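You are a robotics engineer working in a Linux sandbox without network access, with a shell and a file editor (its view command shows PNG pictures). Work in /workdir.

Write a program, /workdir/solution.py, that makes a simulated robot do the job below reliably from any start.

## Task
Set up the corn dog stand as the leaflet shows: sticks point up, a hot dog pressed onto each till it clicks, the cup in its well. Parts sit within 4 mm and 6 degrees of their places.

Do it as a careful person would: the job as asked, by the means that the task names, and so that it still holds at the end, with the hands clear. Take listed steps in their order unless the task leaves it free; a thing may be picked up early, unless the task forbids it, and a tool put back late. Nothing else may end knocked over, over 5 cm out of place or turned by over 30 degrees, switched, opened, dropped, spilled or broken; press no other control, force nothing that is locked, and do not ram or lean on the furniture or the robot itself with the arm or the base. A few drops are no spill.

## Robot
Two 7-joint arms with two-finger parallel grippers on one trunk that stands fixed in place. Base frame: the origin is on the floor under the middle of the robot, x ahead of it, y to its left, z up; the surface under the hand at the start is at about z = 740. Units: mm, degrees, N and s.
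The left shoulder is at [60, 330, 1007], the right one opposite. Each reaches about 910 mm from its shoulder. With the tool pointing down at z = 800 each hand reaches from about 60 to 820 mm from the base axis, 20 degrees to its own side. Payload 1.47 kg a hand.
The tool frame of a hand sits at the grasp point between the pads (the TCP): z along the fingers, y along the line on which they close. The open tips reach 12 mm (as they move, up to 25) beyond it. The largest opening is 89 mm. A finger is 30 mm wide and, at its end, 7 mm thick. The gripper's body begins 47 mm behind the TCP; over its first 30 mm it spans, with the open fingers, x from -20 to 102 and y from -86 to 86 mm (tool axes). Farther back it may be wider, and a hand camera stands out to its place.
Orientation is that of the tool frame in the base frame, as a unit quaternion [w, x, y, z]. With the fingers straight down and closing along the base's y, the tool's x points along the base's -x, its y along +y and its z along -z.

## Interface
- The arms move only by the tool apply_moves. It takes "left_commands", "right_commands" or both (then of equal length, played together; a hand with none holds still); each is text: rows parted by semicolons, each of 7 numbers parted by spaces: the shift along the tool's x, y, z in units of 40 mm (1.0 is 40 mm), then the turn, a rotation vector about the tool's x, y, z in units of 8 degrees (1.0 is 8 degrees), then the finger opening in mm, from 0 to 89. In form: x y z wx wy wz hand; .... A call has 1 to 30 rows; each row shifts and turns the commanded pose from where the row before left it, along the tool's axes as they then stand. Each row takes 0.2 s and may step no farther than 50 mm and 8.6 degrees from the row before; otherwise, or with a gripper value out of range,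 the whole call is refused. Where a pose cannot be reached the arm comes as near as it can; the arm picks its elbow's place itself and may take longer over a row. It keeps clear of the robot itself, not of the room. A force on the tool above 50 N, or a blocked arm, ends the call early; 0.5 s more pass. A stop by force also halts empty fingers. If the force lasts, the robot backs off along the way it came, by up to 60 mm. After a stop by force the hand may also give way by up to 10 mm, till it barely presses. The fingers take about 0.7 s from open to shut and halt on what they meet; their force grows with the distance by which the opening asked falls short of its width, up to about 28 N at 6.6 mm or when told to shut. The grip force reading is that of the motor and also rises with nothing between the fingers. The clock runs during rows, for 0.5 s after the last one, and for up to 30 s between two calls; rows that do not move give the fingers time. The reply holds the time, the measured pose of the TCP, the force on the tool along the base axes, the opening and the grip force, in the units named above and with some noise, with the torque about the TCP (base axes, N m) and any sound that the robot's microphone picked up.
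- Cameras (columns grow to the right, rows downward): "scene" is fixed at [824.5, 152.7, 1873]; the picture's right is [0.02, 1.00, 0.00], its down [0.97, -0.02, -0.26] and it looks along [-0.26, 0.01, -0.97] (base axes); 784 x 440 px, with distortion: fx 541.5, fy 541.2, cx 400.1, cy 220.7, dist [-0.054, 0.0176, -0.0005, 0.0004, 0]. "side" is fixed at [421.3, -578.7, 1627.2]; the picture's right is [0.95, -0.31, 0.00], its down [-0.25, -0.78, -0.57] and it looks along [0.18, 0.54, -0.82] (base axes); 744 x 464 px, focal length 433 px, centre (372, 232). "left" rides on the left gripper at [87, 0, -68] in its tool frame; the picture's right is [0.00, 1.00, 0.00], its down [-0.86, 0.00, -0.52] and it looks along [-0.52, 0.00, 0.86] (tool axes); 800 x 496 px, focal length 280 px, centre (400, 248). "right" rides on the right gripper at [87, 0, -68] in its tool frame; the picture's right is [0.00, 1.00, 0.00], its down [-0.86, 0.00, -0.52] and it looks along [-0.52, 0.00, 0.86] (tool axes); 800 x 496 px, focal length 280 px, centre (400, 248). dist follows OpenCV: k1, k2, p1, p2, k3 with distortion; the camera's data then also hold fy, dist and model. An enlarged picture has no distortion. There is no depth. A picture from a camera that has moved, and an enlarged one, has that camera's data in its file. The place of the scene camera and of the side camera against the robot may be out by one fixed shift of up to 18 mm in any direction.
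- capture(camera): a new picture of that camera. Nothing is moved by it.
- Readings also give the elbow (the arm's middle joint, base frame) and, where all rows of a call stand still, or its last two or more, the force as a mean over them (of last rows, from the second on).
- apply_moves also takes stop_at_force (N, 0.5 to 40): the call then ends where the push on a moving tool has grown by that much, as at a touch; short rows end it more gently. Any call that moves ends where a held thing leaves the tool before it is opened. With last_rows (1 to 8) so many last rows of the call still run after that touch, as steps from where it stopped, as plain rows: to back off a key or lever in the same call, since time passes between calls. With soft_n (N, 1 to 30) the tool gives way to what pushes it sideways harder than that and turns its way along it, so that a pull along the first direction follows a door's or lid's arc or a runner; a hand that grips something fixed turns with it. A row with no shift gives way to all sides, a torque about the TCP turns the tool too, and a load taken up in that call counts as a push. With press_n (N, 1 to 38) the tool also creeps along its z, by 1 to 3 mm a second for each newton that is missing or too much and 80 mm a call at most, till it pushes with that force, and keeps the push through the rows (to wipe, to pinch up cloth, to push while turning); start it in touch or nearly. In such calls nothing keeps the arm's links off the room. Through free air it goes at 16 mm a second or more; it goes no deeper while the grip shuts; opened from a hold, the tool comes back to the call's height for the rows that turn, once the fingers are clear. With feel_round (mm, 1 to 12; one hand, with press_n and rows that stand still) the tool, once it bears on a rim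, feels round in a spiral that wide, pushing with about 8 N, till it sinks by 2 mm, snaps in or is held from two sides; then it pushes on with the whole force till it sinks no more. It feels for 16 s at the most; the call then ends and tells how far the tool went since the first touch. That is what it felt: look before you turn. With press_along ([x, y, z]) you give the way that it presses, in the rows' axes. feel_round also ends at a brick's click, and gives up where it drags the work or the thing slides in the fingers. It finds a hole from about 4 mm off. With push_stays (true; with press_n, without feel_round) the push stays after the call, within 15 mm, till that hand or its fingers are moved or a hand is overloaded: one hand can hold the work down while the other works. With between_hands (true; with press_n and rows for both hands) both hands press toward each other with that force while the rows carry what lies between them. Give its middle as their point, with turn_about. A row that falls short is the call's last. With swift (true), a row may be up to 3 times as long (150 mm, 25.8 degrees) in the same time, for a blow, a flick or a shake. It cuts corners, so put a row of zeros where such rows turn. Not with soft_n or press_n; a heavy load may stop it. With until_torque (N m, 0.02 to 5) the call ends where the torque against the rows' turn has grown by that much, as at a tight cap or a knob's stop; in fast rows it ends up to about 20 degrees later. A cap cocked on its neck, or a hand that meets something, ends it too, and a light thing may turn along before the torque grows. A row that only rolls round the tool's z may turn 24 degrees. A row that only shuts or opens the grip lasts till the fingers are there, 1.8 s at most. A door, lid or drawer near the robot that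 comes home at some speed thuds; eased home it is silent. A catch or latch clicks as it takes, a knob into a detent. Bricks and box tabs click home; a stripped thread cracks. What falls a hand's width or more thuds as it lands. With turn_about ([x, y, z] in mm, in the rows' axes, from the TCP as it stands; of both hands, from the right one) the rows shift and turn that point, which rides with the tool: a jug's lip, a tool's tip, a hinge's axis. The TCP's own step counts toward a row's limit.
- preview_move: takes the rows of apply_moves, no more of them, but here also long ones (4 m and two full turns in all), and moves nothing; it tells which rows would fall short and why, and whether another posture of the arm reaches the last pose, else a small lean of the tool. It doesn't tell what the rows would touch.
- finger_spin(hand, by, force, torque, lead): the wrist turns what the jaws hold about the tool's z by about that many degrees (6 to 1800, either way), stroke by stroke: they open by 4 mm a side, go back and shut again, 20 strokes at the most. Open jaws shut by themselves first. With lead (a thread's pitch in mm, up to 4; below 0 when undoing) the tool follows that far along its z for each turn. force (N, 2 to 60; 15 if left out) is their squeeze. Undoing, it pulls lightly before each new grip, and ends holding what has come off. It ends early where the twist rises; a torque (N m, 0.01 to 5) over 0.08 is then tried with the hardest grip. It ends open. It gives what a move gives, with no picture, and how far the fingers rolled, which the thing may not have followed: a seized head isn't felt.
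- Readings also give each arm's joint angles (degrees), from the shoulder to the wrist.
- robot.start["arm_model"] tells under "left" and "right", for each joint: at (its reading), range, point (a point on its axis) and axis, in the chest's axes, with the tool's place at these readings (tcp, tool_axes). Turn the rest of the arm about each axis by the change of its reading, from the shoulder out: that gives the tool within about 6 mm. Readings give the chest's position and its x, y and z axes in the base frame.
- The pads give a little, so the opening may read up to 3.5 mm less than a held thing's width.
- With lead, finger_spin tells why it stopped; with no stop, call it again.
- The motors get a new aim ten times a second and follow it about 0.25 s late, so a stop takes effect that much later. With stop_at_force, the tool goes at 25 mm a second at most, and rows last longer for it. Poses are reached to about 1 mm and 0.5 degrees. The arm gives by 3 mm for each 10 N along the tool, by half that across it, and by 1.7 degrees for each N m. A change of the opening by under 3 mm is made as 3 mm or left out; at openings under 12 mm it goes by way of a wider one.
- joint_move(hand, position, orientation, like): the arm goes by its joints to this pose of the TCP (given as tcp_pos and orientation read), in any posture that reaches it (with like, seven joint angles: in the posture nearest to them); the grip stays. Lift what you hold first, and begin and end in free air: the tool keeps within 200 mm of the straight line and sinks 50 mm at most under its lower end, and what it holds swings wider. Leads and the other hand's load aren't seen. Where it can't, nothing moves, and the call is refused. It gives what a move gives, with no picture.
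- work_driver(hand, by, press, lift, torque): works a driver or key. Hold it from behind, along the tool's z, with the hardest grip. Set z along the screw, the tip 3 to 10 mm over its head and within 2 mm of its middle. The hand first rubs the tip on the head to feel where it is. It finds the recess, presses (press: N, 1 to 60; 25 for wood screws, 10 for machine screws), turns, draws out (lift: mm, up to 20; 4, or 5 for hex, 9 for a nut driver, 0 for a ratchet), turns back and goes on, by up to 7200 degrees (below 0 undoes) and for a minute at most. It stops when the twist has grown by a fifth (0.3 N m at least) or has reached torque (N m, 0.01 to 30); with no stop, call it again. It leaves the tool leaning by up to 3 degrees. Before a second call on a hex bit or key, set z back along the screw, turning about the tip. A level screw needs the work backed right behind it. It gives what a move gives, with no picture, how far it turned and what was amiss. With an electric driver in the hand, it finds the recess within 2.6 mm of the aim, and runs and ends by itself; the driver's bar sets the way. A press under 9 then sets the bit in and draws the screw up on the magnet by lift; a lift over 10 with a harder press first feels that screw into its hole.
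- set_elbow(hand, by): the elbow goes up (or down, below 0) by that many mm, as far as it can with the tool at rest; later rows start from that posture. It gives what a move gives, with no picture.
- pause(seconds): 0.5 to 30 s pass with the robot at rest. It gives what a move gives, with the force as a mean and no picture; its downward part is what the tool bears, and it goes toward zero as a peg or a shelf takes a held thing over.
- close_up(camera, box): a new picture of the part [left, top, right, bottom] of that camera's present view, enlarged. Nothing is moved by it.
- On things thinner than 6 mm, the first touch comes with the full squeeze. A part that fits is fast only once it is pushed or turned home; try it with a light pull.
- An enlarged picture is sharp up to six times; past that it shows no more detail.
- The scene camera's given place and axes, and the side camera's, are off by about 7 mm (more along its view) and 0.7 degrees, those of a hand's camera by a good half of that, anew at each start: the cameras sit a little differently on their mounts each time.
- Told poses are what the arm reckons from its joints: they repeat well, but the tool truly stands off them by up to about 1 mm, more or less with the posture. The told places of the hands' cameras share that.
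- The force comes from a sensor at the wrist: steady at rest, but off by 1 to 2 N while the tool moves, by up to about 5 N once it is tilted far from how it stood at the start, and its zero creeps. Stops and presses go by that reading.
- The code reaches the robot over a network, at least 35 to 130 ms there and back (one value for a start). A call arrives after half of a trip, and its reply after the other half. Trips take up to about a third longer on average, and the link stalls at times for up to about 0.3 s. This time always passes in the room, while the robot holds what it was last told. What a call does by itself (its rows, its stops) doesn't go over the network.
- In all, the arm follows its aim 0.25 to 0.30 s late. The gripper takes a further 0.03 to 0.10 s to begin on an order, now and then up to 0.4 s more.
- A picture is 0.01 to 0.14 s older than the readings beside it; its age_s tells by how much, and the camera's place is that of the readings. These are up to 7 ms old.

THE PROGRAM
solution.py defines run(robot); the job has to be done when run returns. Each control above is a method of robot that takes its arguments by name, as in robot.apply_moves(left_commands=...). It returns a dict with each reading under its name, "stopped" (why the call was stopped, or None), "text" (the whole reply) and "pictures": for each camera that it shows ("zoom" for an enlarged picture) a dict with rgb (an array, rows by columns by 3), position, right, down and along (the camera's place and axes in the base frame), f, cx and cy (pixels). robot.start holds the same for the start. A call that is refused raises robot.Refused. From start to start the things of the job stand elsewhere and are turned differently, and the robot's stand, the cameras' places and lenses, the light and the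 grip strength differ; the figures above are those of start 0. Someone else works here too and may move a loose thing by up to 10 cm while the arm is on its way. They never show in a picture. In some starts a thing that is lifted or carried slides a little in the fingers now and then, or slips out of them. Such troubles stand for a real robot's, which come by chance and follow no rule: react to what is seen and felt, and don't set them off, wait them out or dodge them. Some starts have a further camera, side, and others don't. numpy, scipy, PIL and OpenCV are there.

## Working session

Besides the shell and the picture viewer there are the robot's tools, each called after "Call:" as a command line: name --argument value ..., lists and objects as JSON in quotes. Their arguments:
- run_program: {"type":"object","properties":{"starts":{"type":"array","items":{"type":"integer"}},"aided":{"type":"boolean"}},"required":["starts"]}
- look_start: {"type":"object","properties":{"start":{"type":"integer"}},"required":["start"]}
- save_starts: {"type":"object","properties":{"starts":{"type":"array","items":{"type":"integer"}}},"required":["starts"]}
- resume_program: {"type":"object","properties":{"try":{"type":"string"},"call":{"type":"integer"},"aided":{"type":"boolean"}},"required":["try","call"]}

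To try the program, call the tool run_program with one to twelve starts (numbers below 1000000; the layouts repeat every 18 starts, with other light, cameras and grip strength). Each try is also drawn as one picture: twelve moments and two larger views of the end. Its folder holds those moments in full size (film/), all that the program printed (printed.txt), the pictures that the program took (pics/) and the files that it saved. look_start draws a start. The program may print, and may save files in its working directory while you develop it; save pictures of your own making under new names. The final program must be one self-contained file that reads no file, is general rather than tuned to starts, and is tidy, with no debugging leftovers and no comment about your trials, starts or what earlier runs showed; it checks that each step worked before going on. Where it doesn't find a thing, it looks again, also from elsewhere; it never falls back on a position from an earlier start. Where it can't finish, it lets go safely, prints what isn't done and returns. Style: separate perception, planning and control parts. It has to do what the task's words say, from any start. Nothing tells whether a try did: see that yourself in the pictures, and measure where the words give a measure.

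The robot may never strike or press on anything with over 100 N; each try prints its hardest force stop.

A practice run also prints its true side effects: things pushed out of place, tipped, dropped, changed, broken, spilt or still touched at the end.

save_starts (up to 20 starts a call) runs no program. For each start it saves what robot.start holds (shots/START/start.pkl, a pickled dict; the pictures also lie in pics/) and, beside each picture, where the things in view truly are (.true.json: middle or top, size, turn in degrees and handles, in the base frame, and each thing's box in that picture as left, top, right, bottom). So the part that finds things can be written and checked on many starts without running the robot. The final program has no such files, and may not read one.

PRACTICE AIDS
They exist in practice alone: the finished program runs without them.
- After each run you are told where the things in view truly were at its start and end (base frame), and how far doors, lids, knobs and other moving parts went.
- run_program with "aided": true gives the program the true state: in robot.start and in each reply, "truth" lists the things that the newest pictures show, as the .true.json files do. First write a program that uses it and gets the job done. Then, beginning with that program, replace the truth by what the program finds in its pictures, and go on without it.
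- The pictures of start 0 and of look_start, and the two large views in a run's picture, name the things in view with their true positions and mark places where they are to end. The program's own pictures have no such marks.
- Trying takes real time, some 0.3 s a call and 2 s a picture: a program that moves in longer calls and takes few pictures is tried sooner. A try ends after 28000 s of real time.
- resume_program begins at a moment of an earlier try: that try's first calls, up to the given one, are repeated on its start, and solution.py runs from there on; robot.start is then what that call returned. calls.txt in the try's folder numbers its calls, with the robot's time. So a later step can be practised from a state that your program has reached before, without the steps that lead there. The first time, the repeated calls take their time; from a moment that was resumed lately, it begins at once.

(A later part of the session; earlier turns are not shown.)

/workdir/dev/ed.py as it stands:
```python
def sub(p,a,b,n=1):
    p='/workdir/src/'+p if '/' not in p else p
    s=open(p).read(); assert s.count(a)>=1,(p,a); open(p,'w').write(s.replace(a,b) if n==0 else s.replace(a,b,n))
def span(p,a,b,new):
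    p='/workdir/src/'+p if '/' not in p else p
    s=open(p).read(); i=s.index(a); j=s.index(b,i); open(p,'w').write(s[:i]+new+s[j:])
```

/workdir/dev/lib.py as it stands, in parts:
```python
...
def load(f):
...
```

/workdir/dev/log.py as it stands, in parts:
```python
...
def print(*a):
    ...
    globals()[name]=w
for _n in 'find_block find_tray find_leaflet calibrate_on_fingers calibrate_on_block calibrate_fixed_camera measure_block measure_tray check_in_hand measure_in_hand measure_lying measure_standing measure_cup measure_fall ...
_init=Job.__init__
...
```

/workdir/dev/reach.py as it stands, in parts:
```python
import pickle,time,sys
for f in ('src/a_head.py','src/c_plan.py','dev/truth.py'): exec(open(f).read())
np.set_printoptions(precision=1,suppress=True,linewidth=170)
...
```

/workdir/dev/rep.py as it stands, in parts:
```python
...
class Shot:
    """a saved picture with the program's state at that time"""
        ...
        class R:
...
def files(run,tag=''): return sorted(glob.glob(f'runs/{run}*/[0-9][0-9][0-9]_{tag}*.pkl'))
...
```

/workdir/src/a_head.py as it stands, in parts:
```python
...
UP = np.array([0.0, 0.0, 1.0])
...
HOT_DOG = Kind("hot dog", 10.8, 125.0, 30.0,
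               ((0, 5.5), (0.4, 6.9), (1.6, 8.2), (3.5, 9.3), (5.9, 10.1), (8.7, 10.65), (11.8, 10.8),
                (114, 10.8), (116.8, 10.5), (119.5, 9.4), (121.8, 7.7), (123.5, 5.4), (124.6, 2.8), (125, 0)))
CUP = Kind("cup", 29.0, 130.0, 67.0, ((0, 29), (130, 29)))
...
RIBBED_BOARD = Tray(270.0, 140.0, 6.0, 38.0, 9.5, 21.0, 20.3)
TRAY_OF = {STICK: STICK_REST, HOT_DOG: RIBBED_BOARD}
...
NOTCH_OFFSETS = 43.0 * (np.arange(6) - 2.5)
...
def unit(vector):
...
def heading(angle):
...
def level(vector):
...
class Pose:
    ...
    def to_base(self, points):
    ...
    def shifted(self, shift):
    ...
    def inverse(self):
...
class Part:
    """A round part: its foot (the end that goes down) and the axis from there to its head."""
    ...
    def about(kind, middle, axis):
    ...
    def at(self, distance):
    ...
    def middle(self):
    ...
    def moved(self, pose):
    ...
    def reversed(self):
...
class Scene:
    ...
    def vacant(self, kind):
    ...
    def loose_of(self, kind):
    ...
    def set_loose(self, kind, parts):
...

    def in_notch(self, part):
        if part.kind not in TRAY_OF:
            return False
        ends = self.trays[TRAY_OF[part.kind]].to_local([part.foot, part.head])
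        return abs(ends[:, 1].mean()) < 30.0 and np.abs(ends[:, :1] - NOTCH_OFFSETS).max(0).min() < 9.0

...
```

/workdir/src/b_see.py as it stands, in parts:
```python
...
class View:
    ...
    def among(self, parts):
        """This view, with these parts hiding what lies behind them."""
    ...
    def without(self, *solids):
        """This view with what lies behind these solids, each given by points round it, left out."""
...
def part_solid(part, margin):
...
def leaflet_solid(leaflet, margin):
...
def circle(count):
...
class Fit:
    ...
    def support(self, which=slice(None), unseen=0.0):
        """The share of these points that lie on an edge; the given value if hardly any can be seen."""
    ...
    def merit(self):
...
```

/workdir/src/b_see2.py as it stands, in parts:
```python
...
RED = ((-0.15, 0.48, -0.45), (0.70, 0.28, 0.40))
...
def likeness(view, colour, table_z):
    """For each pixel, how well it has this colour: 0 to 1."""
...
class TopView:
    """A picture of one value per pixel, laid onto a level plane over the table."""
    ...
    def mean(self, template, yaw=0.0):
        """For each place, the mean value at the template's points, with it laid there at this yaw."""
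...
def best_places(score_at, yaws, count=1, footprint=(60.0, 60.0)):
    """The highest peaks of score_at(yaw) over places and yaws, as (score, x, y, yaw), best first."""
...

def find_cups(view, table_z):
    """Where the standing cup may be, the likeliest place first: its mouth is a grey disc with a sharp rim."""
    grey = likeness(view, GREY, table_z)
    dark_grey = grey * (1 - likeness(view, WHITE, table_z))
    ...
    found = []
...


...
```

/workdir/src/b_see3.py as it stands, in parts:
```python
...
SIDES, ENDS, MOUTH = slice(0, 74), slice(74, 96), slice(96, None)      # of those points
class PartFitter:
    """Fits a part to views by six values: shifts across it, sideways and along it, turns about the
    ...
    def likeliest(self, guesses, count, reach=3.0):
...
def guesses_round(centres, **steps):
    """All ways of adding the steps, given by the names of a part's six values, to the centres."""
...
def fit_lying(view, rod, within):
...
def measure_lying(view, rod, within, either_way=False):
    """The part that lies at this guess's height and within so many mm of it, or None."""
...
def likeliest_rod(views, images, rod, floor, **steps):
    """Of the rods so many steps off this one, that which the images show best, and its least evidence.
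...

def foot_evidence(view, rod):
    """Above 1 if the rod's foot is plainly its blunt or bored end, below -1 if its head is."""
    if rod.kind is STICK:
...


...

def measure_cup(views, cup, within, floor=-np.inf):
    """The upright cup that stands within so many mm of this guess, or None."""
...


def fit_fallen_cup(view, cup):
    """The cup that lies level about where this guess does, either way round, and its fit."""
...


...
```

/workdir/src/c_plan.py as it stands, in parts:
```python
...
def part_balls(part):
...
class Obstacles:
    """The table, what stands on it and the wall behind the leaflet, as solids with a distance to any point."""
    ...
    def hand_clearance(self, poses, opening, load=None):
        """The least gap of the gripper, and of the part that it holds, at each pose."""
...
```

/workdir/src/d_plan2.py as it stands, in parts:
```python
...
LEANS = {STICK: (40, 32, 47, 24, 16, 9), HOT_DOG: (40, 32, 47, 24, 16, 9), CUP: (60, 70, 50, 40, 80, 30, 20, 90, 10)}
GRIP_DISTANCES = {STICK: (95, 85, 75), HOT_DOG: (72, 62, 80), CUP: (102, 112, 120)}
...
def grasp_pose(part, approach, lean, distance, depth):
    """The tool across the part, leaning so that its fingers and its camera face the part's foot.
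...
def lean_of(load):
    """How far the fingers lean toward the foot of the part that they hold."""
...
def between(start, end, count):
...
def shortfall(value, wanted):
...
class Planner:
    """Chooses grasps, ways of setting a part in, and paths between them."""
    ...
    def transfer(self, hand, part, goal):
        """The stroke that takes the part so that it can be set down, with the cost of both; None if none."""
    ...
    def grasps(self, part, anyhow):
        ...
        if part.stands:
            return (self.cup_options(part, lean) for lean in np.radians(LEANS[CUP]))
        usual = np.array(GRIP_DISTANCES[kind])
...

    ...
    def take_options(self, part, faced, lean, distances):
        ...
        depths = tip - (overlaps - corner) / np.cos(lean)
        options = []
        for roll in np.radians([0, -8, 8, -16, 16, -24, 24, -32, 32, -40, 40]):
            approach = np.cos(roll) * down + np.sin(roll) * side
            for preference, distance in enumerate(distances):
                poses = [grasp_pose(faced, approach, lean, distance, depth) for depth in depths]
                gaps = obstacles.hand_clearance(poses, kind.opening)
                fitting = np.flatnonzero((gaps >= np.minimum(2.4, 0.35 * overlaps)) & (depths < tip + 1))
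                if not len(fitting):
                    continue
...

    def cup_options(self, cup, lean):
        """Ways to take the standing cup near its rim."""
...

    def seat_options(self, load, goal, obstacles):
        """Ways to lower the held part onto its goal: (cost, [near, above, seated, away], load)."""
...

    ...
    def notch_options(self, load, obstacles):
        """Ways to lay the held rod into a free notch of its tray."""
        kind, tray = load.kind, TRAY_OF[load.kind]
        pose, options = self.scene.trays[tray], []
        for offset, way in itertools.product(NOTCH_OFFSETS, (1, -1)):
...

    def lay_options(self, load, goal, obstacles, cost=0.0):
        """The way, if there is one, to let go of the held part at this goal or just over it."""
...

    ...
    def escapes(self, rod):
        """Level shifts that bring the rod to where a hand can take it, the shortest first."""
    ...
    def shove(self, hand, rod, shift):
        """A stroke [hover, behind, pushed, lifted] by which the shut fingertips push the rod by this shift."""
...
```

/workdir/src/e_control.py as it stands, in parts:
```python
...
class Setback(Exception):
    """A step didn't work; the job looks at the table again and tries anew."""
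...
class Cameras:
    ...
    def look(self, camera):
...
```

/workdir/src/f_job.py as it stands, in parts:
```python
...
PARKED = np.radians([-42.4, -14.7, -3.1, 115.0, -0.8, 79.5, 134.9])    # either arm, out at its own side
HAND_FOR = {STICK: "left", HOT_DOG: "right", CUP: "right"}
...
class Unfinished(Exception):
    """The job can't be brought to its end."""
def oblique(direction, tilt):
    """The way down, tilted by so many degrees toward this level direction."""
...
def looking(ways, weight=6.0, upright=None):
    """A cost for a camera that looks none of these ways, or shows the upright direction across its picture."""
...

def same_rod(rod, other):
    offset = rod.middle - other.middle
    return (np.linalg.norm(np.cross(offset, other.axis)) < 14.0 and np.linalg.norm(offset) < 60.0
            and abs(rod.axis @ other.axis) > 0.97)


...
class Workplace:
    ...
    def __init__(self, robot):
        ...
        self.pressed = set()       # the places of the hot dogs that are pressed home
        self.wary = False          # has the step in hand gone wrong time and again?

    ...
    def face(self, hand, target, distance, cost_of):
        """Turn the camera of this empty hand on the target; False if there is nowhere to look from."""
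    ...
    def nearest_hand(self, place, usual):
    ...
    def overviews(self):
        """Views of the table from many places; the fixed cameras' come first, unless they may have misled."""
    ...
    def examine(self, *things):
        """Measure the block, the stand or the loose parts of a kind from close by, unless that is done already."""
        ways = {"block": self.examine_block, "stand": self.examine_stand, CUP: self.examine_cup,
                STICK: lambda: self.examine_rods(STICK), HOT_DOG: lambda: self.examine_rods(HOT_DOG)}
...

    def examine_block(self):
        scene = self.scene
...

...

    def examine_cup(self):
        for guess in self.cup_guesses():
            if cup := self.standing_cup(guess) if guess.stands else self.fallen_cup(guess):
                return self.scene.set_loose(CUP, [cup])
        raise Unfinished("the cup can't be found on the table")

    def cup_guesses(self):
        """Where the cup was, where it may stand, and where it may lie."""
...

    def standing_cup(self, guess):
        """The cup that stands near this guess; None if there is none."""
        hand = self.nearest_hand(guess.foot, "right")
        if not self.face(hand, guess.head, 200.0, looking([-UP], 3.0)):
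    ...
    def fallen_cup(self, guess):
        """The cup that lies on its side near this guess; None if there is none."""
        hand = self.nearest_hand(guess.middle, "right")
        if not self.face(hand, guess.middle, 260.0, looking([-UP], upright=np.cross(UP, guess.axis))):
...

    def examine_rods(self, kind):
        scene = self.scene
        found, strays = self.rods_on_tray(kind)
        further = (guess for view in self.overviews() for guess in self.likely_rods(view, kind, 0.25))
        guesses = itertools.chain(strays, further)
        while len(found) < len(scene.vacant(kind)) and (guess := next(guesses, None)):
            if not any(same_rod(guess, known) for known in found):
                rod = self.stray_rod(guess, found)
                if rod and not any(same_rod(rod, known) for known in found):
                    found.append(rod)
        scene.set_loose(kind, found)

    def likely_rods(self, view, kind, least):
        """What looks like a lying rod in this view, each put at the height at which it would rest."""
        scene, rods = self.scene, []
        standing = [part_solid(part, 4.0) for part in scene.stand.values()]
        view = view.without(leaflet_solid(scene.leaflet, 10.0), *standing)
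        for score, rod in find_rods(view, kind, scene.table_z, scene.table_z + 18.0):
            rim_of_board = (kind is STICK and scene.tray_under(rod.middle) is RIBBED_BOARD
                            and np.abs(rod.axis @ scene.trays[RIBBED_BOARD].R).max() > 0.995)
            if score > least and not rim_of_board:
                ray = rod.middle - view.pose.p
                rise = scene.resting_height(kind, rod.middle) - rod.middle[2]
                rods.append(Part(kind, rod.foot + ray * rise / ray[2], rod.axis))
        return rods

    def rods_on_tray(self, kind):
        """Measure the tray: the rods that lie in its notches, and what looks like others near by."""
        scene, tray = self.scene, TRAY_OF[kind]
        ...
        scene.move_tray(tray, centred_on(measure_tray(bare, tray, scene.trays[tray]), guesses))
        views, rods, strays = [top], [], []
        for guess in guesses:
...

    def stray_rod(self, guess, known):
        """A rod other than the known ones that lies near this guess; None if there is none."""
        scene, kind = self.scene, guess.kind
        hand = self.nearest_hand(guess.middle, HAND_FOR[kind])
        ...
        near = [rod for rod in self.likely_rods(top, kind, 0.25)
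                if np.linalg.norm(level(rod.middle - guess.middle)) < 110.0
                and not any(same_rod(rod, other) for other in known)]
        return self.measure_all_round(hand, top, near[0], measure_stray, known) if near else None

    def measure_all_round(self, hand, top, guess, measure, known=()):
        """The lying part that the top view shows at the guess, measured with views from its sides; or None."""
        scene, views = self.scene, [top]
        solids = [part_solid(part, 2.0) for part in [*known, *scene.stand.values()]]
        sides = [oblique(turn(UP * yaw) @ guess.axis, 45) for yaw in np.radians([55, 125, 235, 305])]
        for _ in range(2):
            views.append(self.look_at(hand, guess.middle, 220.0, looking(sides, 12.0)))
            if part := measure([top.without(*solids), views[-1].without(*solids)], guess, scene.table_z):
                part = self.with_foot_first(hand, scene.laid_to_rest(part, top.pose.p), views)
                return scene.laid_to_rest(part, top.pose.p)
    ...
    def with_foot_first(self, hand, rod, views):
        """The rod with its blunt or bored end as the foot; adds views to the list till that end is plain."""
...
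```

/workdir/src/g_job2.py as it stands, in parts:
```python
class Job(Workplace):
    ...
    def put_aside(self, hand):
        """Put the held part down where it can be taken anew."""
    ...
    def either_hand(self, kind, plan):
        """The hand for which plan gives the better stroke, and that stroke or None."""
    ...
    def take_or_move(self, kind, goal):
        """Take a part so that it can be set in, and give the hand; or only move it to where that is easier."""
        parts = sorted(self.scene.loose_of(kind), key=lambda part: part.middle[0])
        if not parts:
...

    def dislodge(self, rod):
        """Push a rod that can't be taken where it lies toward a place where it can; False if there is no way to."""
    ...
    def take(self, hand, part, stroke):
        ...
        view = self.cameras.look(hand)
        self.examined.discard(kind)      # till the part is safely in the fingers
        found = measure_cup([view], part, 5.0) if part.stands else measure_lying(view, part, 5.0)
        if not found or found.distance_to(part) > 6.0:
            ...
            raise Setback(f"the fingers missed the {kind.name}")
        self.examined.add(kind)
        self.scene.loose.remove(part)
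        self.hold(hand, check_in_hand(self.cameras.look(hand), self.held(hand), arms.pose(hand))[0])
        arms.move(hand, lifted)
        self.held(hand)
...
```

```bash
cd /workdir && cat > /tmp/t2.py <<'EOF'
exec(open('/workdir/dev/rep.py').read())
s=Shot('029_start121',61); top=Shot('029_start121',60).view; sc=s.scene
pose=sc.trays[RIBBED_BOARD]; rods=[]
for off in NOTCH_OFFSETS:
    g=Part.about(HOT_DOG,pose.to_base([off,0,RIBBED_BOARD.part_height]),pose.R[:,1])
    found, fit = max((fit_lying(top, x, 20.0) for x in [g,g.reversed()]), key=lambda pair: pair[1].merit())
    print(g.middle,found.middle,'%.2f %.2f'%(fit.support(SIDES),fit.support(ENDS)))
    if fit.support(SIDES)>0.6: rods.append(found if found.axis[1]<0 else found.reversed())
stray=Part.about(HOT_DOG,np.array([448.2,-268.6,772.9]),unit([-3,-57,-1]))
sc.set_loose(HOT_DOG,rods+[stray])
P=Planner(sc,s.arms.models,lambda h:PARKED)
goal=sc.goal(HOT_DOG,5)
for part in sc.loose_of(HOT_DOG):
    for tg in (goal,None):
        t=time.time(); st=P.transfer('right',part,tg); print(part.middle,tg is None,st and ('%.1f'%st.cost,st.load.foot,np.degrees(lean_of(st.load))),'%.1fs'%(time.time()-t))
        if st: break
for sh in P.escapes(stray):
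    st=P.shove('right',stray,sh); print(sh,st and st.cost)
    if st: break
EOF
OMP_NUM_THREADS=1 python3 /tmp/t2.py
```

```text
[ 383.2 -276.9  760.3] [ 386.6 -276.3  760. ] 0.28 0.36
[ 426.1 -278.9  760.3] [ 424.2 -278.9  760.2] 0.95 1.00
[ 469.1 -280.9  760.3] [ 468.2 -281.1  760.2] 0.96 1.00
[ 512.  -282.9  760.3] [ 511.4 -283.1  760.1] 1.00 1.00
[ 555.  -284.8  760.3] [ 554.6 -285.1  760.2] 0.99 1.00
[ 597.9 -286.8  760.3] [ 599.  -287.1  760.7] 0.93 0.73
[ 424.2 -278.9  760.2] False None 0.2s
[ 424.2 -278.9  760.2] True None 0.6s
[ 468.2 -281.1  760.2] False None 0.2s
[ 468.2 -281.1  760.2] True None 0.6s
[ 511.4 -283.1  760.1] False ('2.4', array([47.5,  0. , 61.7]), np.float64(40.00000000000001)) 2.4s
[ 554.6 -285.1  760.2] False ('2.2', array([47.5, -0. , 61.7]), np.float64(40.00000000000001)) 2.0s
[ 599.  -287.1  760.7] False ('1.9', array([55.2,  0. , 66.1]), np.float64(40.00000000000003)) 1.6s
[ 448.2 -268.6  772.9] False None 0.2s
[ 448.2 -268.6  772.9] True ('6.5', array([-13.8,   0. ,  23. ]), np.float64(0.0)) 0.7s
[ -1.3 -25.   -0. ] 0.23153854885892083
```

```bash
cd /workdir && sed -n '/^class TopView/,/^def find_leaflet/p' src/b_see2.py | head -75; grep -n "def without" -A14 src/b_see.py; grep -n "def among" -A8 src/b_see.py
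```

```text
class TopView:
    """A picture of one value per pixel, laid onto a level plane over the table."""

    BORDER = 150        # cells; templates reach no farther

    def __init__(self, view, image, z, unseen=0.0):
        laid = sample((image - np.float32(unseen)) * view.open, view.project(at_height(TABLE_GRID, z)))
        self.cells = np.pad(laid, self.BORDER) + np.float32(unseen)

    def mean(self, template, yaw=0.0):
        """For each place, the mean value at the template's points, with it laid there at this yaw."""
        rows, columns = TABLE_GRID.shape[:2]
        offsets = np.rint(template @ turn(UP * yaw)[:2, :2].T / CELL).astype(int) + self.BORDER
        total = np.zeros((rows, columns), np.float32)
        for i, j in offsets:
            total += self.cells[i:i + rows, j:j + columns]
        return total / len(offsets)


def lattice(xs, ys):
    return np.array([(x, y) for x in xs for y in ys], float)


def frame_points(length, width, along=8, across=3):
    """Points round a rectangle."""
    x, y = length / 2, width / 2
    return np.vstack([lattice(np.linspace(-x, x, along), (-y, y)),
                      lattice((-x, x), np.linspace(-y, y, across + 2)[1:-1])])


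def best_places(score_at, yaws, count=1, footprint=(60.0, 60.0)):
    """The highest peaks of score_at(yaw) over places and yaws, as (score, x, y, yaw), best first."""
    best = np.full(TABLE_GRID.shape[:2], -np.inf, np.float32)
    best_yaw = np.zeros_like(best)
    for yaw in yaws:
        score = score_at(yaw)
        best_yaw[score > best] = yaw
        best = np.maximum(best, score)
    peaks = []
    for _ in range(count):
        cell = np.unravel_index(best.argmax(), best.shape)
        peaks.append((float(best[cell]), *TABLE_GRID[cell], float(best_yaw[cell])))
        offsets = (TABLE_GRID - TABLE_GRID[cell]) @ turn(UP * best_yaw[cell])[:2, :2]
        best[(np.abs(offsets) < footprint).all(2)] = -np.inf
    return peaks


def find_block(view, table_z):
    """The block's pose, or None."""
    length, width, height = BLOCK_SIZE
    z = table_z + height
    wood = TopView(view, likeness(view, WOOD, table_z), z, 0.5)
    inside, outside = frame_points(length - 14, width - 14), frame_points(length + 50, width + 50)
    peaks = best_places(lambda yaw: wood.mean(inside, yaw) - wood.mean(outside, yaw),
                        np.radians(np.arange(0, 180, 3)), 2, (length / 2, width / 2))
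    found = [settle_block(view, flat_pose(x, y, z, yaw + way))
             for score, x, y, yaw in peaks if score > 0.25 for way in (0.0, np.pi)]
    merit, block = max(found, key=lambda pair: pair[0], default=(0, None))
    return block if merit > 105 else None


def settle_block(view, guess):
    """How well the block's edges are seen near this guess, and its pose; shadows may mislead the guess lengthways."""
    def outline_of(values, _):
        return block_outline(slid(guess, values), view.pose.p, [])

    square = fit_outline([view], outline_of, [0.1, 8, 0.1, 0.05], (8, 4)).values
    slides = [square + [along, 0.0, 0.0, 0.0] for along in np.arange(-140.0, 141.0, 5.0)]
    fit = fit_outline([view], outline_of, [50, 8, 12, 0.05], (6, 3, 2), *likeliest([view], outline_of, slides, 1, 5.0))
    return fit.merit(), slid(guess, fit.values * [1, 1, 0, 1])


def find_tray(view, tray, table_z):
    """The tray's pose, or None."""
    colours = {STICK_REST: (BLUE,), RIBBED_BOARD: (WHITE, RED)}[tray]
51:    def without(self, *solids):
52-        """This view with what lies behind these solids, each given by points round it, left out."""
53-        view = copy.copy(self)
54-        view.open = self.open.copy()
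55-        for points in solids:
56-            if self.pose.to_local(points)[:, 2].min() > 2.0:
57-                hull = cv2.convexHull(np.rint(self.project(points).clip(-1e4, 1e4)).astype(np.int32))
58-                cv2.fillConvexPoly(view.open, hull, 0.0)
59-        return view
60-
61-
62-def ball_solids(centres, radii):
63-    directions = unit([d for d in itertools.product((-1, 0, 1), repeat=3) if any(d)])
64-    return centres[:, None] + 1.04 * radii[:, None, None] * directions
65-
45:    def among(self, parts):
46-        """This view, with these parts hiding what lies behind them."""
47-        view = copy.copy(self)
48-        view.blockers = parts
49-        return view
50-
51-    def without(self, *solids):
52-        """This view with what lies behind these solids, each given by points round it, left out."""
53-        view = copy.copy(self)
```

```bash
cd /workdir && cp -r src /tmp/src_before_abc && grep -n "measure_cup\|cup_options\|notches\|misses" src/*.py dev/log.py dev/cuphook.py | cut -c1-150; cat > /tmp/e1.py <<'EOF'
exec(open('/workdir/dev/ed.py').read())
# ---- notches
sub('a_head.py','''    def in_notch(self, part):
''','''    def notches(self, kind):
        """Rods of this kind as they would lie in the notches of their tray."""
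        tray = TRAY_OF[kind]
        pose = self.trays[tray]
        return [Part.about(kind, pose.to_base([offset, 0.0, tray.part_height]), pose.R[:, 1])
                for offset in NOTCH_OFFSETS]

    def in_notch(self, part):
''')
span('d_plan2.py','''        kind, tray = load.kind, TRAY_OF[load.kind]
        pose, options = self.scene.trays[tray], []''','''    def lay_options''','''        options = []
        for goal in self.scene.notches(load.kind):
            if all(np.linalg.norm(other.at(np.linspace(0, other.kind.length, 16))[:, None] - part_balls(goal)[0],
                                  axis=2).min() > 25.0 for other in obstacles.parts):
                options += self.lay_options(load, goal, obstacles) + self.lay_options(load, goal.reversed(), obstacles)
        return options

''')
span('f_job.py','''        views, rods, strays = [top], [], []''','''    def stray_rod''','''        views, rods = [top], []
        for guess in [*filter(scene.in_notch, guesses), *scene.notches(kind)]:
            rod = not among(guess, rods) and measure_lying(top, guess, 20.0, either_way=True)
            if rod and not among(rod, rods):
                rods.append(self.with_foot_first(hand, rod, views))
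        return rods, guesses

''')
sub('f_job.py','''"""Measure the tray: the rods that lie in its notches, and what looks like others near by."""''',
 '''"""Measure the tray: the rods that lie in its notches, and all that looks like rods there."""''')
sub('f_job.py','''def same_rod(rod, other):
    offset = rod.middle - other.middle
    return (np.linalg.norm(np.cross(offset, other.axis)) < 14.0 and np.linalg.norm(offset) < 60.0
            and abs(rod.axis @ other.axis) > 0.97)
''','''def among(part, others):
    """How many of the others are about where this part is."""
    return sum(np.linalg.norm(np.cross(part.middle - other.middle, other.axis)) < 14.0
               and np.linalg.norm(part.middle - other.middle) < 60.0
               and abs(part.axis @ other.axis) > 0.97 for other in others)
''')
sub('f_job.py','''                if np.linalg.norm(level(rod.middle - guess.middle)) < 110.0
                and not any(same_rod(rod, other) for other in known)]''','''                if np.linalg.norm(level(rod.middle - guess.middle)) < 110.0 and not among(rod, known)]''')
span('f_job.py','''    def examine_rods(self, kind):''','''    def likely_rods''','''    def examine_rods(self, kind):
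        found, near_by = self.rods_on_tray(kind)
        guesses = itertools.chain(near_by, self.rod_guesses(kind, found))
        while (sum(not self.is_doubted(rod) for rod in found) < len(self.scene.vacant(kind))
               and (guess := next(guesses, None))):
            rod = not among(guess, found) and (self.upright_rod if guess.stands else self.stray_rod)(guess, found)
            if rod and not among(rod, found):
                found.append(rod)
        self.scene.set_loose(kind, found)

    def is_doubted(self, part):
        """Has taking it failed more than once? Then it may not be what it seems."""
        return among(part, self.misses) > 1

    def rod_guesses(self, kind, known):
        """Where rods may lie, and where a hot dog other than the known ones may stand on end."""
        for view in self.overviews():
            yield from self.likely_rods(view, kind, 0.25)
            if kind is HOT_DOG:
                yield from find_upright_hot_dogs(self.apart_from(view, known, 8.0), self.scene.table_z)

    def apart_from(self, view, known, margin):
        """The view without the leaflet, the parts in the stand and these other ones."""
        return view.without(leaflet_solid(self.scene.leaflet, margin),
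                            *(part_solid(part, margin) for part in [*known, *self.scene.stand.values()]))

''')
sub('f_job.py','''        standing = [part_solid(part, 4.0) for part in scene.stand.values()]
        view = view.without(leaflet_solid(scene.leaflet, 10.0), *standing)
''','''        view = self.apart_from(view, [], 4.0).without(leaflet_solid(scene.leaflet, 10.0))
''')
sub('f_job.py','''    def measure_all_round(''','''    def upright_rod(self, guess, known):
        """A hot dog other than the known ones that stands on end near this guess; None if there is none."""
        hand, views = self.nearest_hand(guess.foot, HAND_FOR[HOT_DOG]), []
        ways = [oblique(heading(yaw), 40) for yaw in np.radians(np.arange(0, 360, 30))]
        for _ in range(2):
            if not self.face(hand, guess.middle, 280.0, looking(ways, 12.0)):
                return None
            views.append(self.apart_from(self.cameras.look(hand), known, 2.0))
            ways = sorted(ways, key=lambda way: abs(level(way) @ views[0].pose.R[:, 2]))[:4]
        return measure_on_end(views, guess, self.scene.table_z)

    def measure_all_round(''')
sub('f_job.py','''        scene, views = self.scene, [top]
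        solids = [part_solid(part, 2.0) for part in [*known, *scene.stand.values()]]
''','''        scene, views = self.scene, [top]
''')
sub('f_job.py','''            if part := measure([top.without(*solids), views[-1].without(*solids)], guess, scene.table_z):
''','''            if part := measure([self.apart_from(view, known, 2.0) for view in (top, views[-1])], guess, scene.table_z):
''')
sub('f_job.py','''            if cup := self.standing_cup(guess) if guess.stands else self.fallen_cup(guess):
                return self.scene.set_loose(CUP, [cup])
        raise Unfinished("the cup can't be found on the table")''','''            cup = self.standing_cup(guess) if guess.stands else self.fallen_cup(guess)
            if cup and not self.is_doubted(cup):
                return self.scene.set_loose(CUP, [cup])
        raise Unfinished("the cup can't be found anywhere where it can be taken")''')
sub('f_job.py','''        self.wary = False  ''','''        self.misses = []           # loose parts, once for each time that they couldn't be taken
        self.wary = False  ''')
# ---- upright hot dog: perception
sub('b_see2.py','''def find_cups(view, table_z):''','''def find_upright_hot_dogs(view, table_z):
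    """Where a hot dog may stand on end, the likeliest place first."""
    red = likeness(view, RED, table_z)
    scores = np.min([TopView(view, red, table_z + height).mean(5.0 * circle(6)) for height in (25.0, 65.0, 105.0)], 0)
    return [Part(HOT_DOG, np.array([x, y, table_z]), UP)
            for score, x, y, _ in best_places(lambda _: scores, [0.0], 2) if score > 0.4]


def find_cups(view, table_z):''')
sub('b_see3.py','''def foot_evidence(view, rod):''','''def measure_on_end(views, hot_dog, table_z):
    """The hot dog that stands on end near this guess, on the table or on something else; or None."""
    images = [likeness(view, RED, table_z) for view in views]
    hot_dog, evidence = likeliest_rod(views, images, hot_dog, table_z - 2.0, across=np.arange(-75.0, 76.0, 3.0),
                                      sideways=np.arange(-45.0, 46.0, 3.0), along=np.arange(-60.0, 101.0, 4.0))
    found, fit = PartFitter(views, hot_dog).fit([3.0, 3.0, 4.0, 0.002, 0.002, 0.03], (4, 3, 2, 2))
    return found if evidence + fit.support(SIDES) > 1.05 and fit.support(ENDS) > 0.45 else None


def foot_evidence(view, rod):''')
for f in ('b_see3.py','f_job.py','g_job2.py','/workdir/dev/log.py'): sub(f,'measure_cup','measure_upright',0)
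sub('/workdir/dev/log.py','measure_fallen_cup measure_stray','measure_fallen_cup measure_on_end measure_stray')
span('b_see3.py','def measure_upright(','def fit_fallen_cup','''def measure_upright(views, part, within, floor=-np.inf):
    """The cup or hot dog that stands upright within so many mm of this guess, or None."""
    fitter, steps = PartFitter(views, part, floor=floor), np.arange(-within, within + 0.1, 2.5)
    starts = fitter.likeliest(guesses_round([np.zeros(6)], across=steps, sideways=steps), 3)
    found, fit = fitter.fit([within, within, 0.5, 0.002, 0.002, 0.001], (4, 3, 2, 2), starts)
    plain = min(fit.support(MOUTH, unseen=1.0), fit.support(SIDES, unseen=1.0)) > 0.55
    return found if plain and fit.matched.sum() >= 30 else None


''')
# ---- planning
sub('d_plan2.py','return (self.cup_options(part, lean) for lean in np.radians(LEANS[CUP]))','return (self.upright_options(part, lean) for lean in np.radians(LEANS[kind]))')
span('d_plan2.py','    def cup_options(','    def seat_options','''    def upright_options(self, part, lean):
        """Ways to take a standing cup or hot dog, with the fingers wide open."""
        obstacles, options = Obstacles(self.scene, without=[part]), []
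        for yaw in np.radians(np.arange(0, 360, 15)):
            grasp = grasp_pose(part, heading(yaw), lean, GRIP_DISTANCES[part.kind][0], 2.0 if part.kind is CUP else 12.0)
            hover, lifted = grasp.shifted(self.HOVER * UP), grasp.shifted(self.LIFT * UP)
            room = obstacles.hand_clearance(between(grasp, hover, 3), 89.0).min()
            if room > 4.0:
                options.append((3.0 * shortfall(room, 25.0), [hover, grasp, lifted], part.moved(grasp.inverse())))
        return options

''')
# ---- the job
span('g_job2.py','''        parts = sorted(self.scene.loose_of(kind), key=lambda part: part.middle[0])''','''    def dislodge''','''        def rank(part):      # strays first, while the stand leaves the most room
            return self.is_doubted(part), self.scene.in_notch(part)

        parts = sorted(self.scene.loose_of(kind), key=lambda part: part.middle[0])
        if not parts:
            self.examined.discard(kind)
            raise Setback(f"no loose {kind.name} is to be seen")
        for doubted, in_notch in sorted(set(map(rank, parts))):
            group = [part for part in parts if rank(part) == (doubted, in_notch)]
            for target, part in itertools.product((goal, None), group):
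                hand, stroke = self.either_hand(kind, lambda hand: self.planner.transfer(hand, part, target))
                if stroke:
                    self.take(hand, part, stroke)
                    return hand if target else self.put_aside(hand)
            if any(self.dislodge(part) for part in group if not part.stands):
                return None
            if not doubted:
                self.misses += group
                self.examined.discard(kind)
                return None
        raise Unfinished(f"neither hand can take a {kind.name}")

''')
sub('g_job2.py','''        self.examined.discard(kind)      # till the part is safely in the fingers
''','''        self.examined.discard(kind)      # these two stand till the part is safely in the fingers
        self.misses.append(part)
''')
sub('g_job2.py','''        self.examined.add(kind)
        self.scene.loose.remove(part)
''','''        self.examined.add(kind)
        self.misses = [miss for miss in self.misses if not among(miss, [part])]
        self.scene.loose.remove(part)
''')
EOF
python3 /tmp/e1.py; grep -n "same_rod" src/*.py dev/log.py dev/drop.py dev/cuphook.py dev/rep.py; grep -n "among\b\|among(" src/*.py | cut -c1-140
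```

```text
src/a_head.py:66:    part_height: float    # height of the axis of a part in its notches
src/b_see3.py:77:    """A tray's pose, slid along its rails so that the rods which lie across them are in its notches."""
src/b_see3.py:270:def measure_cup(views, cup, within, floor=-np.inf):
src/d_plan2.py:182:            return (self.cup_options(part, lean) for lean in np.radians(LEANS[CUP]))
src/d_plan2.py:256:    def cup_options(self, cup, lean):
src/f_job.py:291:            return measure_cup(views, goal, 5.0, floor=scene.block.p[2] + 1.0)
src/f_job.py:320:        return next(filter(None, (measure_cup([view], cup, 10.0) for cup in near)), None)
src/f_job.py:358:        """Measure the tray: the rods that lie in its notches, and what looks like others near by."""
src/g_job2.py:181:        found = measure_cup([view], part, 5.0) if part.stands else measure_lying(view, part, 5.0)
dev/log.py:62:for _n in 'find_block find_tray find_leaflet calibrate_on_fingers calibrate_on_block calibrate_fixed_camera measure_block measure_tray c
src/b_see.py:45:    def among(self, parts):
src/f_job.py:31:def among(part, others):
src/f_job.py:126:        return view.among([part for part in self.scene.parts() if part is not but]
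src/f_job.py:339:            rod = not among(guess, found) and (self.upright_rod if guess.stands else self.stray_rod)(guess, found)
src/f_job.py:340:            if rod and not among(rod, found):
src/f_job.py:346:        return among(part, self.misses) > 1
src/f_job.py:388:            rod = not among(guess, rods) and measure_lying(top, guess, 20.0, either_way=True)
src/f_job.py:389:            if rod and not among(rod, rods):
src/f_job.py:401:                if np.linalg.norm(level(rod.middle - guess.middle)) < 110.0 and not among(rod, known)]
src/f_job.py:430:        evidence = sum(foot_evidence(view.among(others), rod) for view in views)
src/f_job.py:435:                evidence += foot_evidence(views[-1].among(others), rod)
src/g_job2.py:203:        self.misses = [miss for miss in self.misses if not among(miss, [part])]
src/g_job2.py:232:        side_view = self.tied_to_block(side_view).among(self.scene.parts())
```

```bash
cd /workdir && cat > /tmp/e1.py <<'EOF'
import re
exec(open('/workdir/dev/ed.py').read())
for f in ('f_job.py','g_job2.py'):
    p='/workdir/src/'+f; s=open(p).read(); open(p,'w').write(re.sub(r'(?<![._\w])among\(','twins(',s))
span('f_job.py','''        ways = {"block": self.examine_block''','''    def examine_block''','''        ways = {"block": self.examine_block, "stand": self.examine_stand}
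        for thing in things:
            if thing not in self.examined:
                ways.get(thing, lambda: self.examine_loose(thing))()
                self.examined.add(thing)

''')
span('f_job.py','    def examine_rods(self, kind):','    def rod_guesses','')
span('f_job.py','    def examine_cup(self):','    def cup_guesses','''    # ---- the loose parts ----------------------------------------------------------

    def examine_loose(self, kind):
        """Look for the parts of this kind that are still to be set in, till there are enough or no guess is left."""
        if kind is CUP:
            found, guesses = [], self.cup_guesses()
        else:
            found, near_by = self.rods_on_tray(kind)
            guesses = itertools.chain(near_by, self.rod_guesses(kind, found))
        wanted = len(self.scene.vacant(kind))
        while sum(not self.is_doubted(part) for part in found) < wanted and (guess := next(guesses, None)):
            part = not twins(guess, found) and self.part_near(guess, found)
            if part and not twins(part, found):
                found.append(part)
        self.scene.set_loose(kind, found)
        if wanted and not found:
            raise Setback(f"no loose {kind.name} is to be seen")

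    def is_doubted(self, part):
        """Has taking it failed more than once? Then it may not be what it seems."""
        return twins(part, self.misses) > 1

    def part_near(self, guess, known):
        """A part other than the known ones that stands or lies near this guess as it does; None if there is none."""
        if guess.kind is CUP:
            return self.standing_cup(guess) if guess.stands else self.fallen_cup(guess)
        return self.standing_hot_dog(guess, known) if guess.stands else self.stray_rod(guess, known)

''')
sub('f_job.py','''    def upright_rod(self, guess, known):
        """A hot dog other than the known ones that stands on end near this guess; None if there is none."""
''','''    def standing_hot_dog(self, guess, known):
''')
sub('f_job.py','''        """A rod other than the known ones that lies near this guess; None if there is none."""
''','')
sub('f_job.py','''        """The cup that stands near this guess; None if there is none."""
''','')
sub('f_job.py','''        """The cup that lies on its side near this guess; None if there is none."""
''','')
sub('g_job2.py','''        if not parts:
            self.examined.discard(kind)
            raise Setback(f"no loose {kind.name} is to be seen")
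''','''        if not parts:
            return self.examined.discard(kind)
''')
EOF
python3 /tmp/e1.py; sed -n '/    # ---- things from close by/,/def examine_block/p;/    # ---- the loose parts/,$p' src/f_job.py; sed -n '/def fetch/,/def dislodge/p' src/g_job2.py
```

```text
    # ---- things from close by -----------------------------------------------------

    def examine(self, *things):
        """Measure the block, the stand or the loose parts of a kind from close by, unless that is done already."""
        ways = {"block": self.examine_block, "stand": self.examine_stand}
        for thing in things:
            if thing not in self.examined:
                ways.get(thing, lambda: self.examine_loose(thing))()
                self.examined.add(thing)

    def examine_block(self):
    # ---- the loose parts ----------------------------------------------------------

    def examine_loose(self, kind):
        """Look for the parts of this kind that are still to be set in, till there are enough or no guess is left."""
        if kind is CUP:
            found, guesses = [], self.cup_guesses()
        else:
            found, near_by = self.rods_on_tray(kind)
            guesses = itertools.chain(near_by, self.rod_guesses(kind, found))
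        wanted = len(self.scene.vacant(kind))
        while sum(not self.is_doubted(part) for part in found) < wanted and (guess := next(guesses, None)):
            part = not twins(guess, found) and self.part_near(guess, found)
            if part and not twins(part, found):
                found.append(part)
        self.scene.set_loose(kind, found)
        if wanted and not found:
            raise Setback(f"no loose {kind.name} is to be seen")

    def is_doubted(self, part):
        """Has taking it failed more than once? Then it may not be what it seems."""
        return twins(part, self.misses) > 1

    def part_near(self, guess, known):
        """A part other than the known ones that stands or lies near this guess as it does; None if there is none."""
        if guess.kind is CUP:
            return self.standing_cup(guess) if guess.stands else self.fallen_cup(guess)
        return self.standing_hot_dog(guess, known) if guess.stands else self.stray_rod(guess, known)

    def cup_guesses(self):
        """Where the cup was, where it may stand, and where it may lie."""
        yield from self.scene.loose_of(CUP)
        views = []
        for view in self.overviews():
            views.append(view)
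            yield from self.likely_cups(view)
        for view in views:
            yield from self.likely_fallen_cups(view)
        board = self.scene.trays[RIBBED_BOARD]      # on this it doesn't stand out by its colour
        for way, offsets in enumerate(((0.0, -65.0, 65.0), NOTCH_OFFSETS)):
            yield from (Part.about(CUP, board.to_base([offset, 0.0, 35.0]), board.R[:, way]) for offset in offsets)

    def standing_cup(self, guess):
        hand = self.nearest_hand(guess.foot, "right")
        if not self.face(hand, guess.head, 200.0, looking([-UP], 3.0)):
            return None
        view = self.cameras.look(hand)
        near = [cup for cup in self.likely_cups(view) if cup.distance_to(guess) < 130.0] + [guess]
        return next(filter(None, (measure_upright([view], cup, 10.0) for cup in near)), None)

    def fallen_cup(self, guess):
        hand = self.nearest_hand(guess.middle, "right")
        if not self.face(hand, guess.middle, 260.0, looking([-UP], upright=np.cross(UP, guess.axis))):
            return None
        top = self.cameras.look(hand)
        near = [cup for cup in self.likely_fallen_cups(top) if np.linalg.norm(cup.middle - guess.middle) < 130.0]
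        return self.measure_all_round(hand, top, [*near, guess][0], measure_fallen_cup)

    def rod_guesses(self, kind, known):
        """Where rods may lie, and where a hot dog other than the known ones may stand on end."""
        for view in self.overviews():
            yield from self.likely_rods(view, kind, 0.25)
            if kind is HOT_DOG:
                yield from find_upright_hot_dogs(self.apart_from(view, known, 8.0), self.scene.table_z)

    def apart_from(self, view, known, margin):
        """The view without the leaflet, the parts in the stand and these other ones."""
        return view.without(leaflet_solid(self.scene.leaflet, margin),
                            *(part_solid(part, margin) for part in [*known, *self.scene.stand.values()]))

    def likely_rods(self, view, kind, least):
        """What looks like a lying rod in this view, each put at the height at which it would rest."""
        scene, rods = self.scene, []
        view = self.apart_from(view, [], 4.0).without(leaflet_solid(scene.leaflet, 10.0))
        for score, rod in find_rods(view, kind, scene.table_z, scene.table_z + 18.0):
            rim_of_board = (kind is STICK and scene.tray_under(rod.middle) is RIBBED_BOARD
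                            and np.abs(rod.axis @ scene.trays[RIBBED_BOARD].R).max() > 0.995)
            if score > least and not rim_of_board:
                ray = rod.middle - view.pose.p
                rise = scene.resting_height(kind, rod.middle) - rod.middle[2]
                rods.append(Part(kind, rod.foot + ray * rise / ray[2], rod.axis))
        return rods

    def rods_on_tray(self, kind):
        """Measure the tray: the rods that lie in its notches, and all that looks like rods there."""
        scene, tray = self.scene, TRAY_OF[kind]
        known = scene.trays[tray]
        hand = self.nearest_hand(known.p, HAND_FOR[kind])
        top = self.look_at(hand, known.p, 240.0, looking([-UP], upright=known.R[:, 1]))
        rough = find_tray(top.without(leaflet_solid(scene.leaflet, 10.0)), tray, scene.table_z)
        if rough is None:
            raise Setback(f"the tray with the {kind.name}s isn't where it was")
        scene.move_tray(tray, aligned(rough, known))
        guesses = sorted(self.likely_rods(top, kind, 0.3), key=lambda rod: np.linalg.norm(rod.middle - rough.p))
        bare = top.without(*(part_solid(guess, 5.0) for guess in guesses))
        scene.move_tray(tray, centred_on(measure_tray(bare, tray, scene.trays[tray]), guesses))
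        views, rods = [top], []
        for guess in [*filter(scene.in_notch, guesses), *scene.notches(kind)]:
            rod = not twins(guess, rods) and measure_lying(top, guess, 20.0, either_way=True)
            if rod and not twins(rod, rods):
                rods.append(self.with_foot_first(hand, rod, views))
        return rods, guesses

    def stray_rod(self, guess, known):
        scene, kind = self.scene, guess.kind
        hand = self.nearest_hand(guess.middle, HAND_FOR[kind])
        if not self.face(hand, guess.middle, 240.0, looking([-UP], upright=np.cross(UP, guess.axis))):
            return None
        top = self.cameras.look(hand)
        near = [rod for rod in self.likely_rods(top, kind, 0.25)
                if np.linalg.norm(level(rod.middle - guess.middle)) < 110.0 and not twins(rod, known)]
        return self.measure_all_round(hand, top, near[0], measure_stray, known) if near else None

    def standing_hot_dog(self, guess, known):
        hand, views = self.nearest_hand(guess.foot, HAND_FOR[HOT_DOG]), []
        ways = [oblique(heading(yaw), 40) for yaw in np.radians(np.arange(0, 360, 30))]
        for _ in range(2):
            if not self.face(hand, guess.middle, 280.0, looking(ways, 12.0)):
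                return None
            views.append(self.apart_from(self.cameras.look(hand), known, 2.0))
            ways = sorted(ways, key=lambda way: abs(level(way) @ views[0].pose.R[:, 2]))[:4]
        return measure_on_end(views, guess, self.scene.table_z)

    def measure_all_round(self, hand, top, guess, measure, known=()):
        """The lying part that the top view shows at the guess, measured with views from its sides; or None."""
        scene, views = self.scene, [top]
        sides = [oblique(turn(UP * yaw) @ guess.axis, 45) for yaw in np.radians([55, 125, 235, 305])]
        for _ in range(2):
            views.append(self.look_at(hand, guess.middle, 220.0, looking(sides, 12.0)))
            if part := measure([self.apart_from(view, known, 2.0) for view in (top, views[-1])], guess, scene.table_z):
                part = self.with_foot_first(hand, scene.laid_to_rest(part, top.pose.p), views)
                return scene.laid_to_rest(part, top.pose.p)
            sides = sorted(sides, key=lambda way: way @ views[-1].pose.R[:, 2])[:3]
        return None

    def with_foot_first(self, hand, rod, views):
        """The rod with its blunt or bored end as the foot; adds views to the list till that end is plain."""
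        others = [part for part in self.scene.parts() if part.stands]
        evidence = sum(foot_evidence(view.among(others), rod) for view in views)
        for way in (1, -1):
            if abs(evidence) < 1.0:
                tilt, distance = (15, 170.0) if rod.kind is STICK else (58, 240.0)
                views.append(self.look_at(hand, rod.middle, distance, looking([oblique(way * rod.axis, tilt)], 20.0)))
                evidence += foot_evidence(views[-1].among(others), rod)
        rod = rod if evidence > 0 else rod.reversed()
        return measure_lying(views[0], rod, 12.0) or rod
    def fetch(self, kind, number):
        """Take a part of this kind, first moving it to a better place if need be; gives the hand that holds it."""
        for _ in range(6):
            self.examine("block", kind)
            if hand := self.take_or_move(kind, self.scene.goal(kind, number)):
                return hand
        raise Setback(f"the {kind.name} can't be taken so that it can be set in")

    def take_or_move(self, kind, goal):
        """Take a part so that it can be set in, and give the hand; or only move it to where that is easier."""
        def rank(part):      # strays first, while the stand leaves the most room
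            return self.is_doubted(part), self.scene.in_notch(part)

        parts = sorted(self.scene.loose_of(kind), key=lambda part: part.middle[0])
        if not parts:
            return self.examined.discard(kind)
        for doubted, in_notch in sorted(set(map(rank, parts))):
            group = [part for part in parts if rank(part) == (doubted, in_notch)]
            for target, part in itertools.product((goal, None), group):
                hand, stroke = self.either_hand(kind, lambda hand: self.planner.transfer(hand, part, target))
                if stroke:
                    self.take(hand, part, stroke)
                    return hand if target else self.put_aside(hand)
            if any(self.dislodge(part) for part in group if not part.stands):
                return None
            if not doubted:
                self.misses += group
                self.examined.discard(kind)
                return None
        raise Unfinished(f"neither hand can take a {kind.name}")

    def dislodge(self, rod):
```

```bash
cd /workdir && sed -i 's/^        for _ in range(6):\n            self.examine("block", kind)//' src/g_job2.py && python3 - <<'EOF'
exec(open('/workdir/dev/ed.py').read())
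sub('g_job2.py','''        for _ in range(6):
            self.examine("block", kind)''','''        for _ in range(8):
            self.examine("block", kind)''')
EOF
cat > /tmp/t2.py <<'EOF'
exec(open('/workdir/dev/rep.py').read())
def apart(s,known,m): return s.view.without(leaflet_solid(s.scene.leaflet,m),*(part_solid(p,m) for p in [*known,*s.scene.stand.values()]))
known=[Part.about(HOT_DOG,np.array(m),unit([-26,-51,0])) for m in ([532,-299.5,760.4],[570.6,-318.9,760.4])]
for f in files('029_start120')[86:104]:
    s=Shot('',f); t=time.time()
    g=find_upright_hot_dogs(apart(s,known,8.0),s.scene.table_z)
    print(f[18:-4],s.camera,[p.foot for p in g],'%.1fs'%(time.time()-t))
A,B=Shot('029_start120',93),Shot('029_start120',94)
for off in ([0,0,0],[15,-12,0],[-20,20,0]):
    t=time.time(); r=measure_on_end([apart(A,known,2.0),apart(B,known,2.0)],Part(HOT_DOG,np.array([472,-102,740.])+off,UP),740.0); print(r and (r.middle,r.axis),time.time()-t)
s=B; s.scene.set_loose(HOT_DOG,known+[r]); P=Planner(s.scene,s.arms.models,lambda h:PARKED)
st=P.transfer('right',r,s.scene.goal(HOT_DOG,s.scene.vacant(HOT_DOG)[0])); print(st.cost,st.poses[1].p,st.poses[1].R[:,2]*100,st.load.foot)
# notch guesses on all tray pictures: any false ones?
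n=0
for f in files('02','rods_on_tray'):
    s=Shot('',f); nxt=sorted(glob.glob(f.rsplit('/',1)[0]+'/[0-9]*.pkl')); i=nxt.index(f)
    if i+1>=len(nxt): continue
    sc=Shot('',nxt[i+1]).scene
    kind=min(TRAY_OF,key=lambda k:np.linalg.norm(np.cross(sc.trays[TRAY_OF[k]].p-s.view.pose.p,s.view.pose.R[:,2])))
    got=[]
    for g in sc.notches(kind):
        r=max((fit_lying(s.view,x,20.0) for x in [g,g.reversed()]), key=lambda pair: pair[1].merit())[1]
        got.append(int(100*r.support(SIDES)))
    mid=[x for x in got if 55<x<85]
    n+=1
    if mid: print(f[5:-4],kind.name,got)
print(n)
EOF
OMP_NUM_THREADS=1 python3 /tmp/t2.py
```

```text
087_fixed_views scene [array([ 462., -104.,  740.])] 0.1s
088_fixed_views side [] 0.1s
089_rods_on_tray right [array([ 474., -106.,  740.])] 0.1s
090_with_foot_first right [] 0.1s
091_with_foot_first right [] 0.1s
092_stray_rod right [array([ 472., -108.,  740.])] 0.1s
093_measure_all_round right [array([440., -80., 740.])] 0.1s
094_measure_all_round right [array([486., -80., 740.])] 0.1s
095_fixed_views scene [array([ 462., -104.,  740.])] 0.1s
096_stray_rod right [array([ 472., -104.,  740.])] 0.1s
097_measure_all_round right [] 0.1s
098_measure_all_round right [array([464., -84., 740.])] 0.1s
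099_fixed_views side [] 0.1s
100_hand_views left [array([ 470., -112.,  740.])] 0.1s
101_stray_rod right [array([ 472., -100.,  740.])] 0.1s
102_measure_all_round right [array([460., -60., 740.])] 0.1s
103_measure_all_round right [array([486., -94., 740.])] 0.1s
104_hand_views left [] 0.1s
(array([ 471. , -100.9,  805.5]), array([ 0., -0.,  1.])) 0.7165305614471436
(array([ 471. , -100.9,  802.2]), array([-0., -0.,  1.])) 0.5598418712615967
None 0.5576705932617188Traceback (most recent call last):
  File "/tmp/t2.py", line 12, in <module>
    st=P.transfer('right',r,s.scene.goal(HOT_DOG,s.scene.vacant(HOT_DOG)[0])); print(st.cost,st.poses[1].p,st.poses[1].R[:,2]*100,st.load.foot)
  File "src/d_plan2.py", line 169, in transfer
    for rank, options in enumerate(self.grasps(part, anyhow=goal is None)):
                                   ~~~~~~~~~~~^^^^^^^^^^^^^^^^^^^^^^^^^^^
  File "src/d_plan2.py", line 180, in grasps
    kind = part.kind
           ^^^^^^^^^
AttributeError: 'NoneType' object has no attribute 'kind'
```

```bash
cd /workdir && python3 - <<'EOF'
exec(open('/workdir/dev/ed.py').read())
sub('b_see3.py','''    found, fit = PartFitter(views, hot_dog).fit([3.0, 3.0, 4.0, 0.002, 0.002, 0.03], (4, 3, 2, 2))
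''','''    fitter, steps = PartFitter(views, hot_dog), np.arange(-3.0, 3.1, 1.5)
    starts = fitter.likeliest(guesses_round([np.zeros(6)], across=steps, sideways=steps, along=4.0 * steps), 4)
    found, fit = fitter.fit([3.0, 3.0, 8.0, 0.002, 0.002, 0.03], (4, 3, 2, 2), starts)
''')
s=open('/tmp/t2.py').read()
s=s.replace("for f in files('029_start120')[86:104]:","for f in []:").replace("([0,0,0],[15,-12,0],[-20,20,0])","([0,0,0],[15,-12,0],[-20,20,0],[10,22,0],[-25,-5,0],[-10,-2,0])")
open('/tmp/t2.py','w').write(s)
EOF
OMP_NUM_THREADS=1 python3 /tmp/t2.py
```

```text
(array([ 471. , -100.9,  802.2]), array([-0.,  0.,  1.])) 1.0004427433013916
(array([ 470.9, -101. ,  799.9]), array([ 0., -0.,  1.])) 0.8147997856140137
(array([ 471. , -100.9,  802.2]), array([-0.,  0.,  1.])) 0.8603086471557617
(array([ 471. , -100.9,  802.2]), array([-0.,  0.,  1.])) 0.8185765743255615
(array([ 471. , -100.9,  802.2]), array([-0., -0.,  1.])) 0.800818920135498
(array([ 471. , -100.9,  802.2]), array([-0., -0.,  1.])) 0.9591677188873291
1.1378165477466544 [ 477.5 -107.4  819.4] [-54.2  54.2 -64.3] [55.2 -0.  58.3]
025_start106/007_rods_on_tray hot dog [86, 91, 98, 100, 83, 94]
025_start111/027_rods_on_tray stick [100, 100, 100, 100, 94, 78]
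025_start115/016_rods_on_tray stick [95, 100, 100, 98, 94, 81]
026_start2/015_rods_on_tray stick [95, 97, 100, 81, 100, 100]
028_start13/013_rods_on_tray stick [94, 97, 100, 98, 82, 94]
028_start7/007_rods_on_tray hot dog [82, 97, 97, 98, 95, 98]
029_start122/059_rods_on_tray hot dog [83, 100, 91, 31, 31, 33]
100
```

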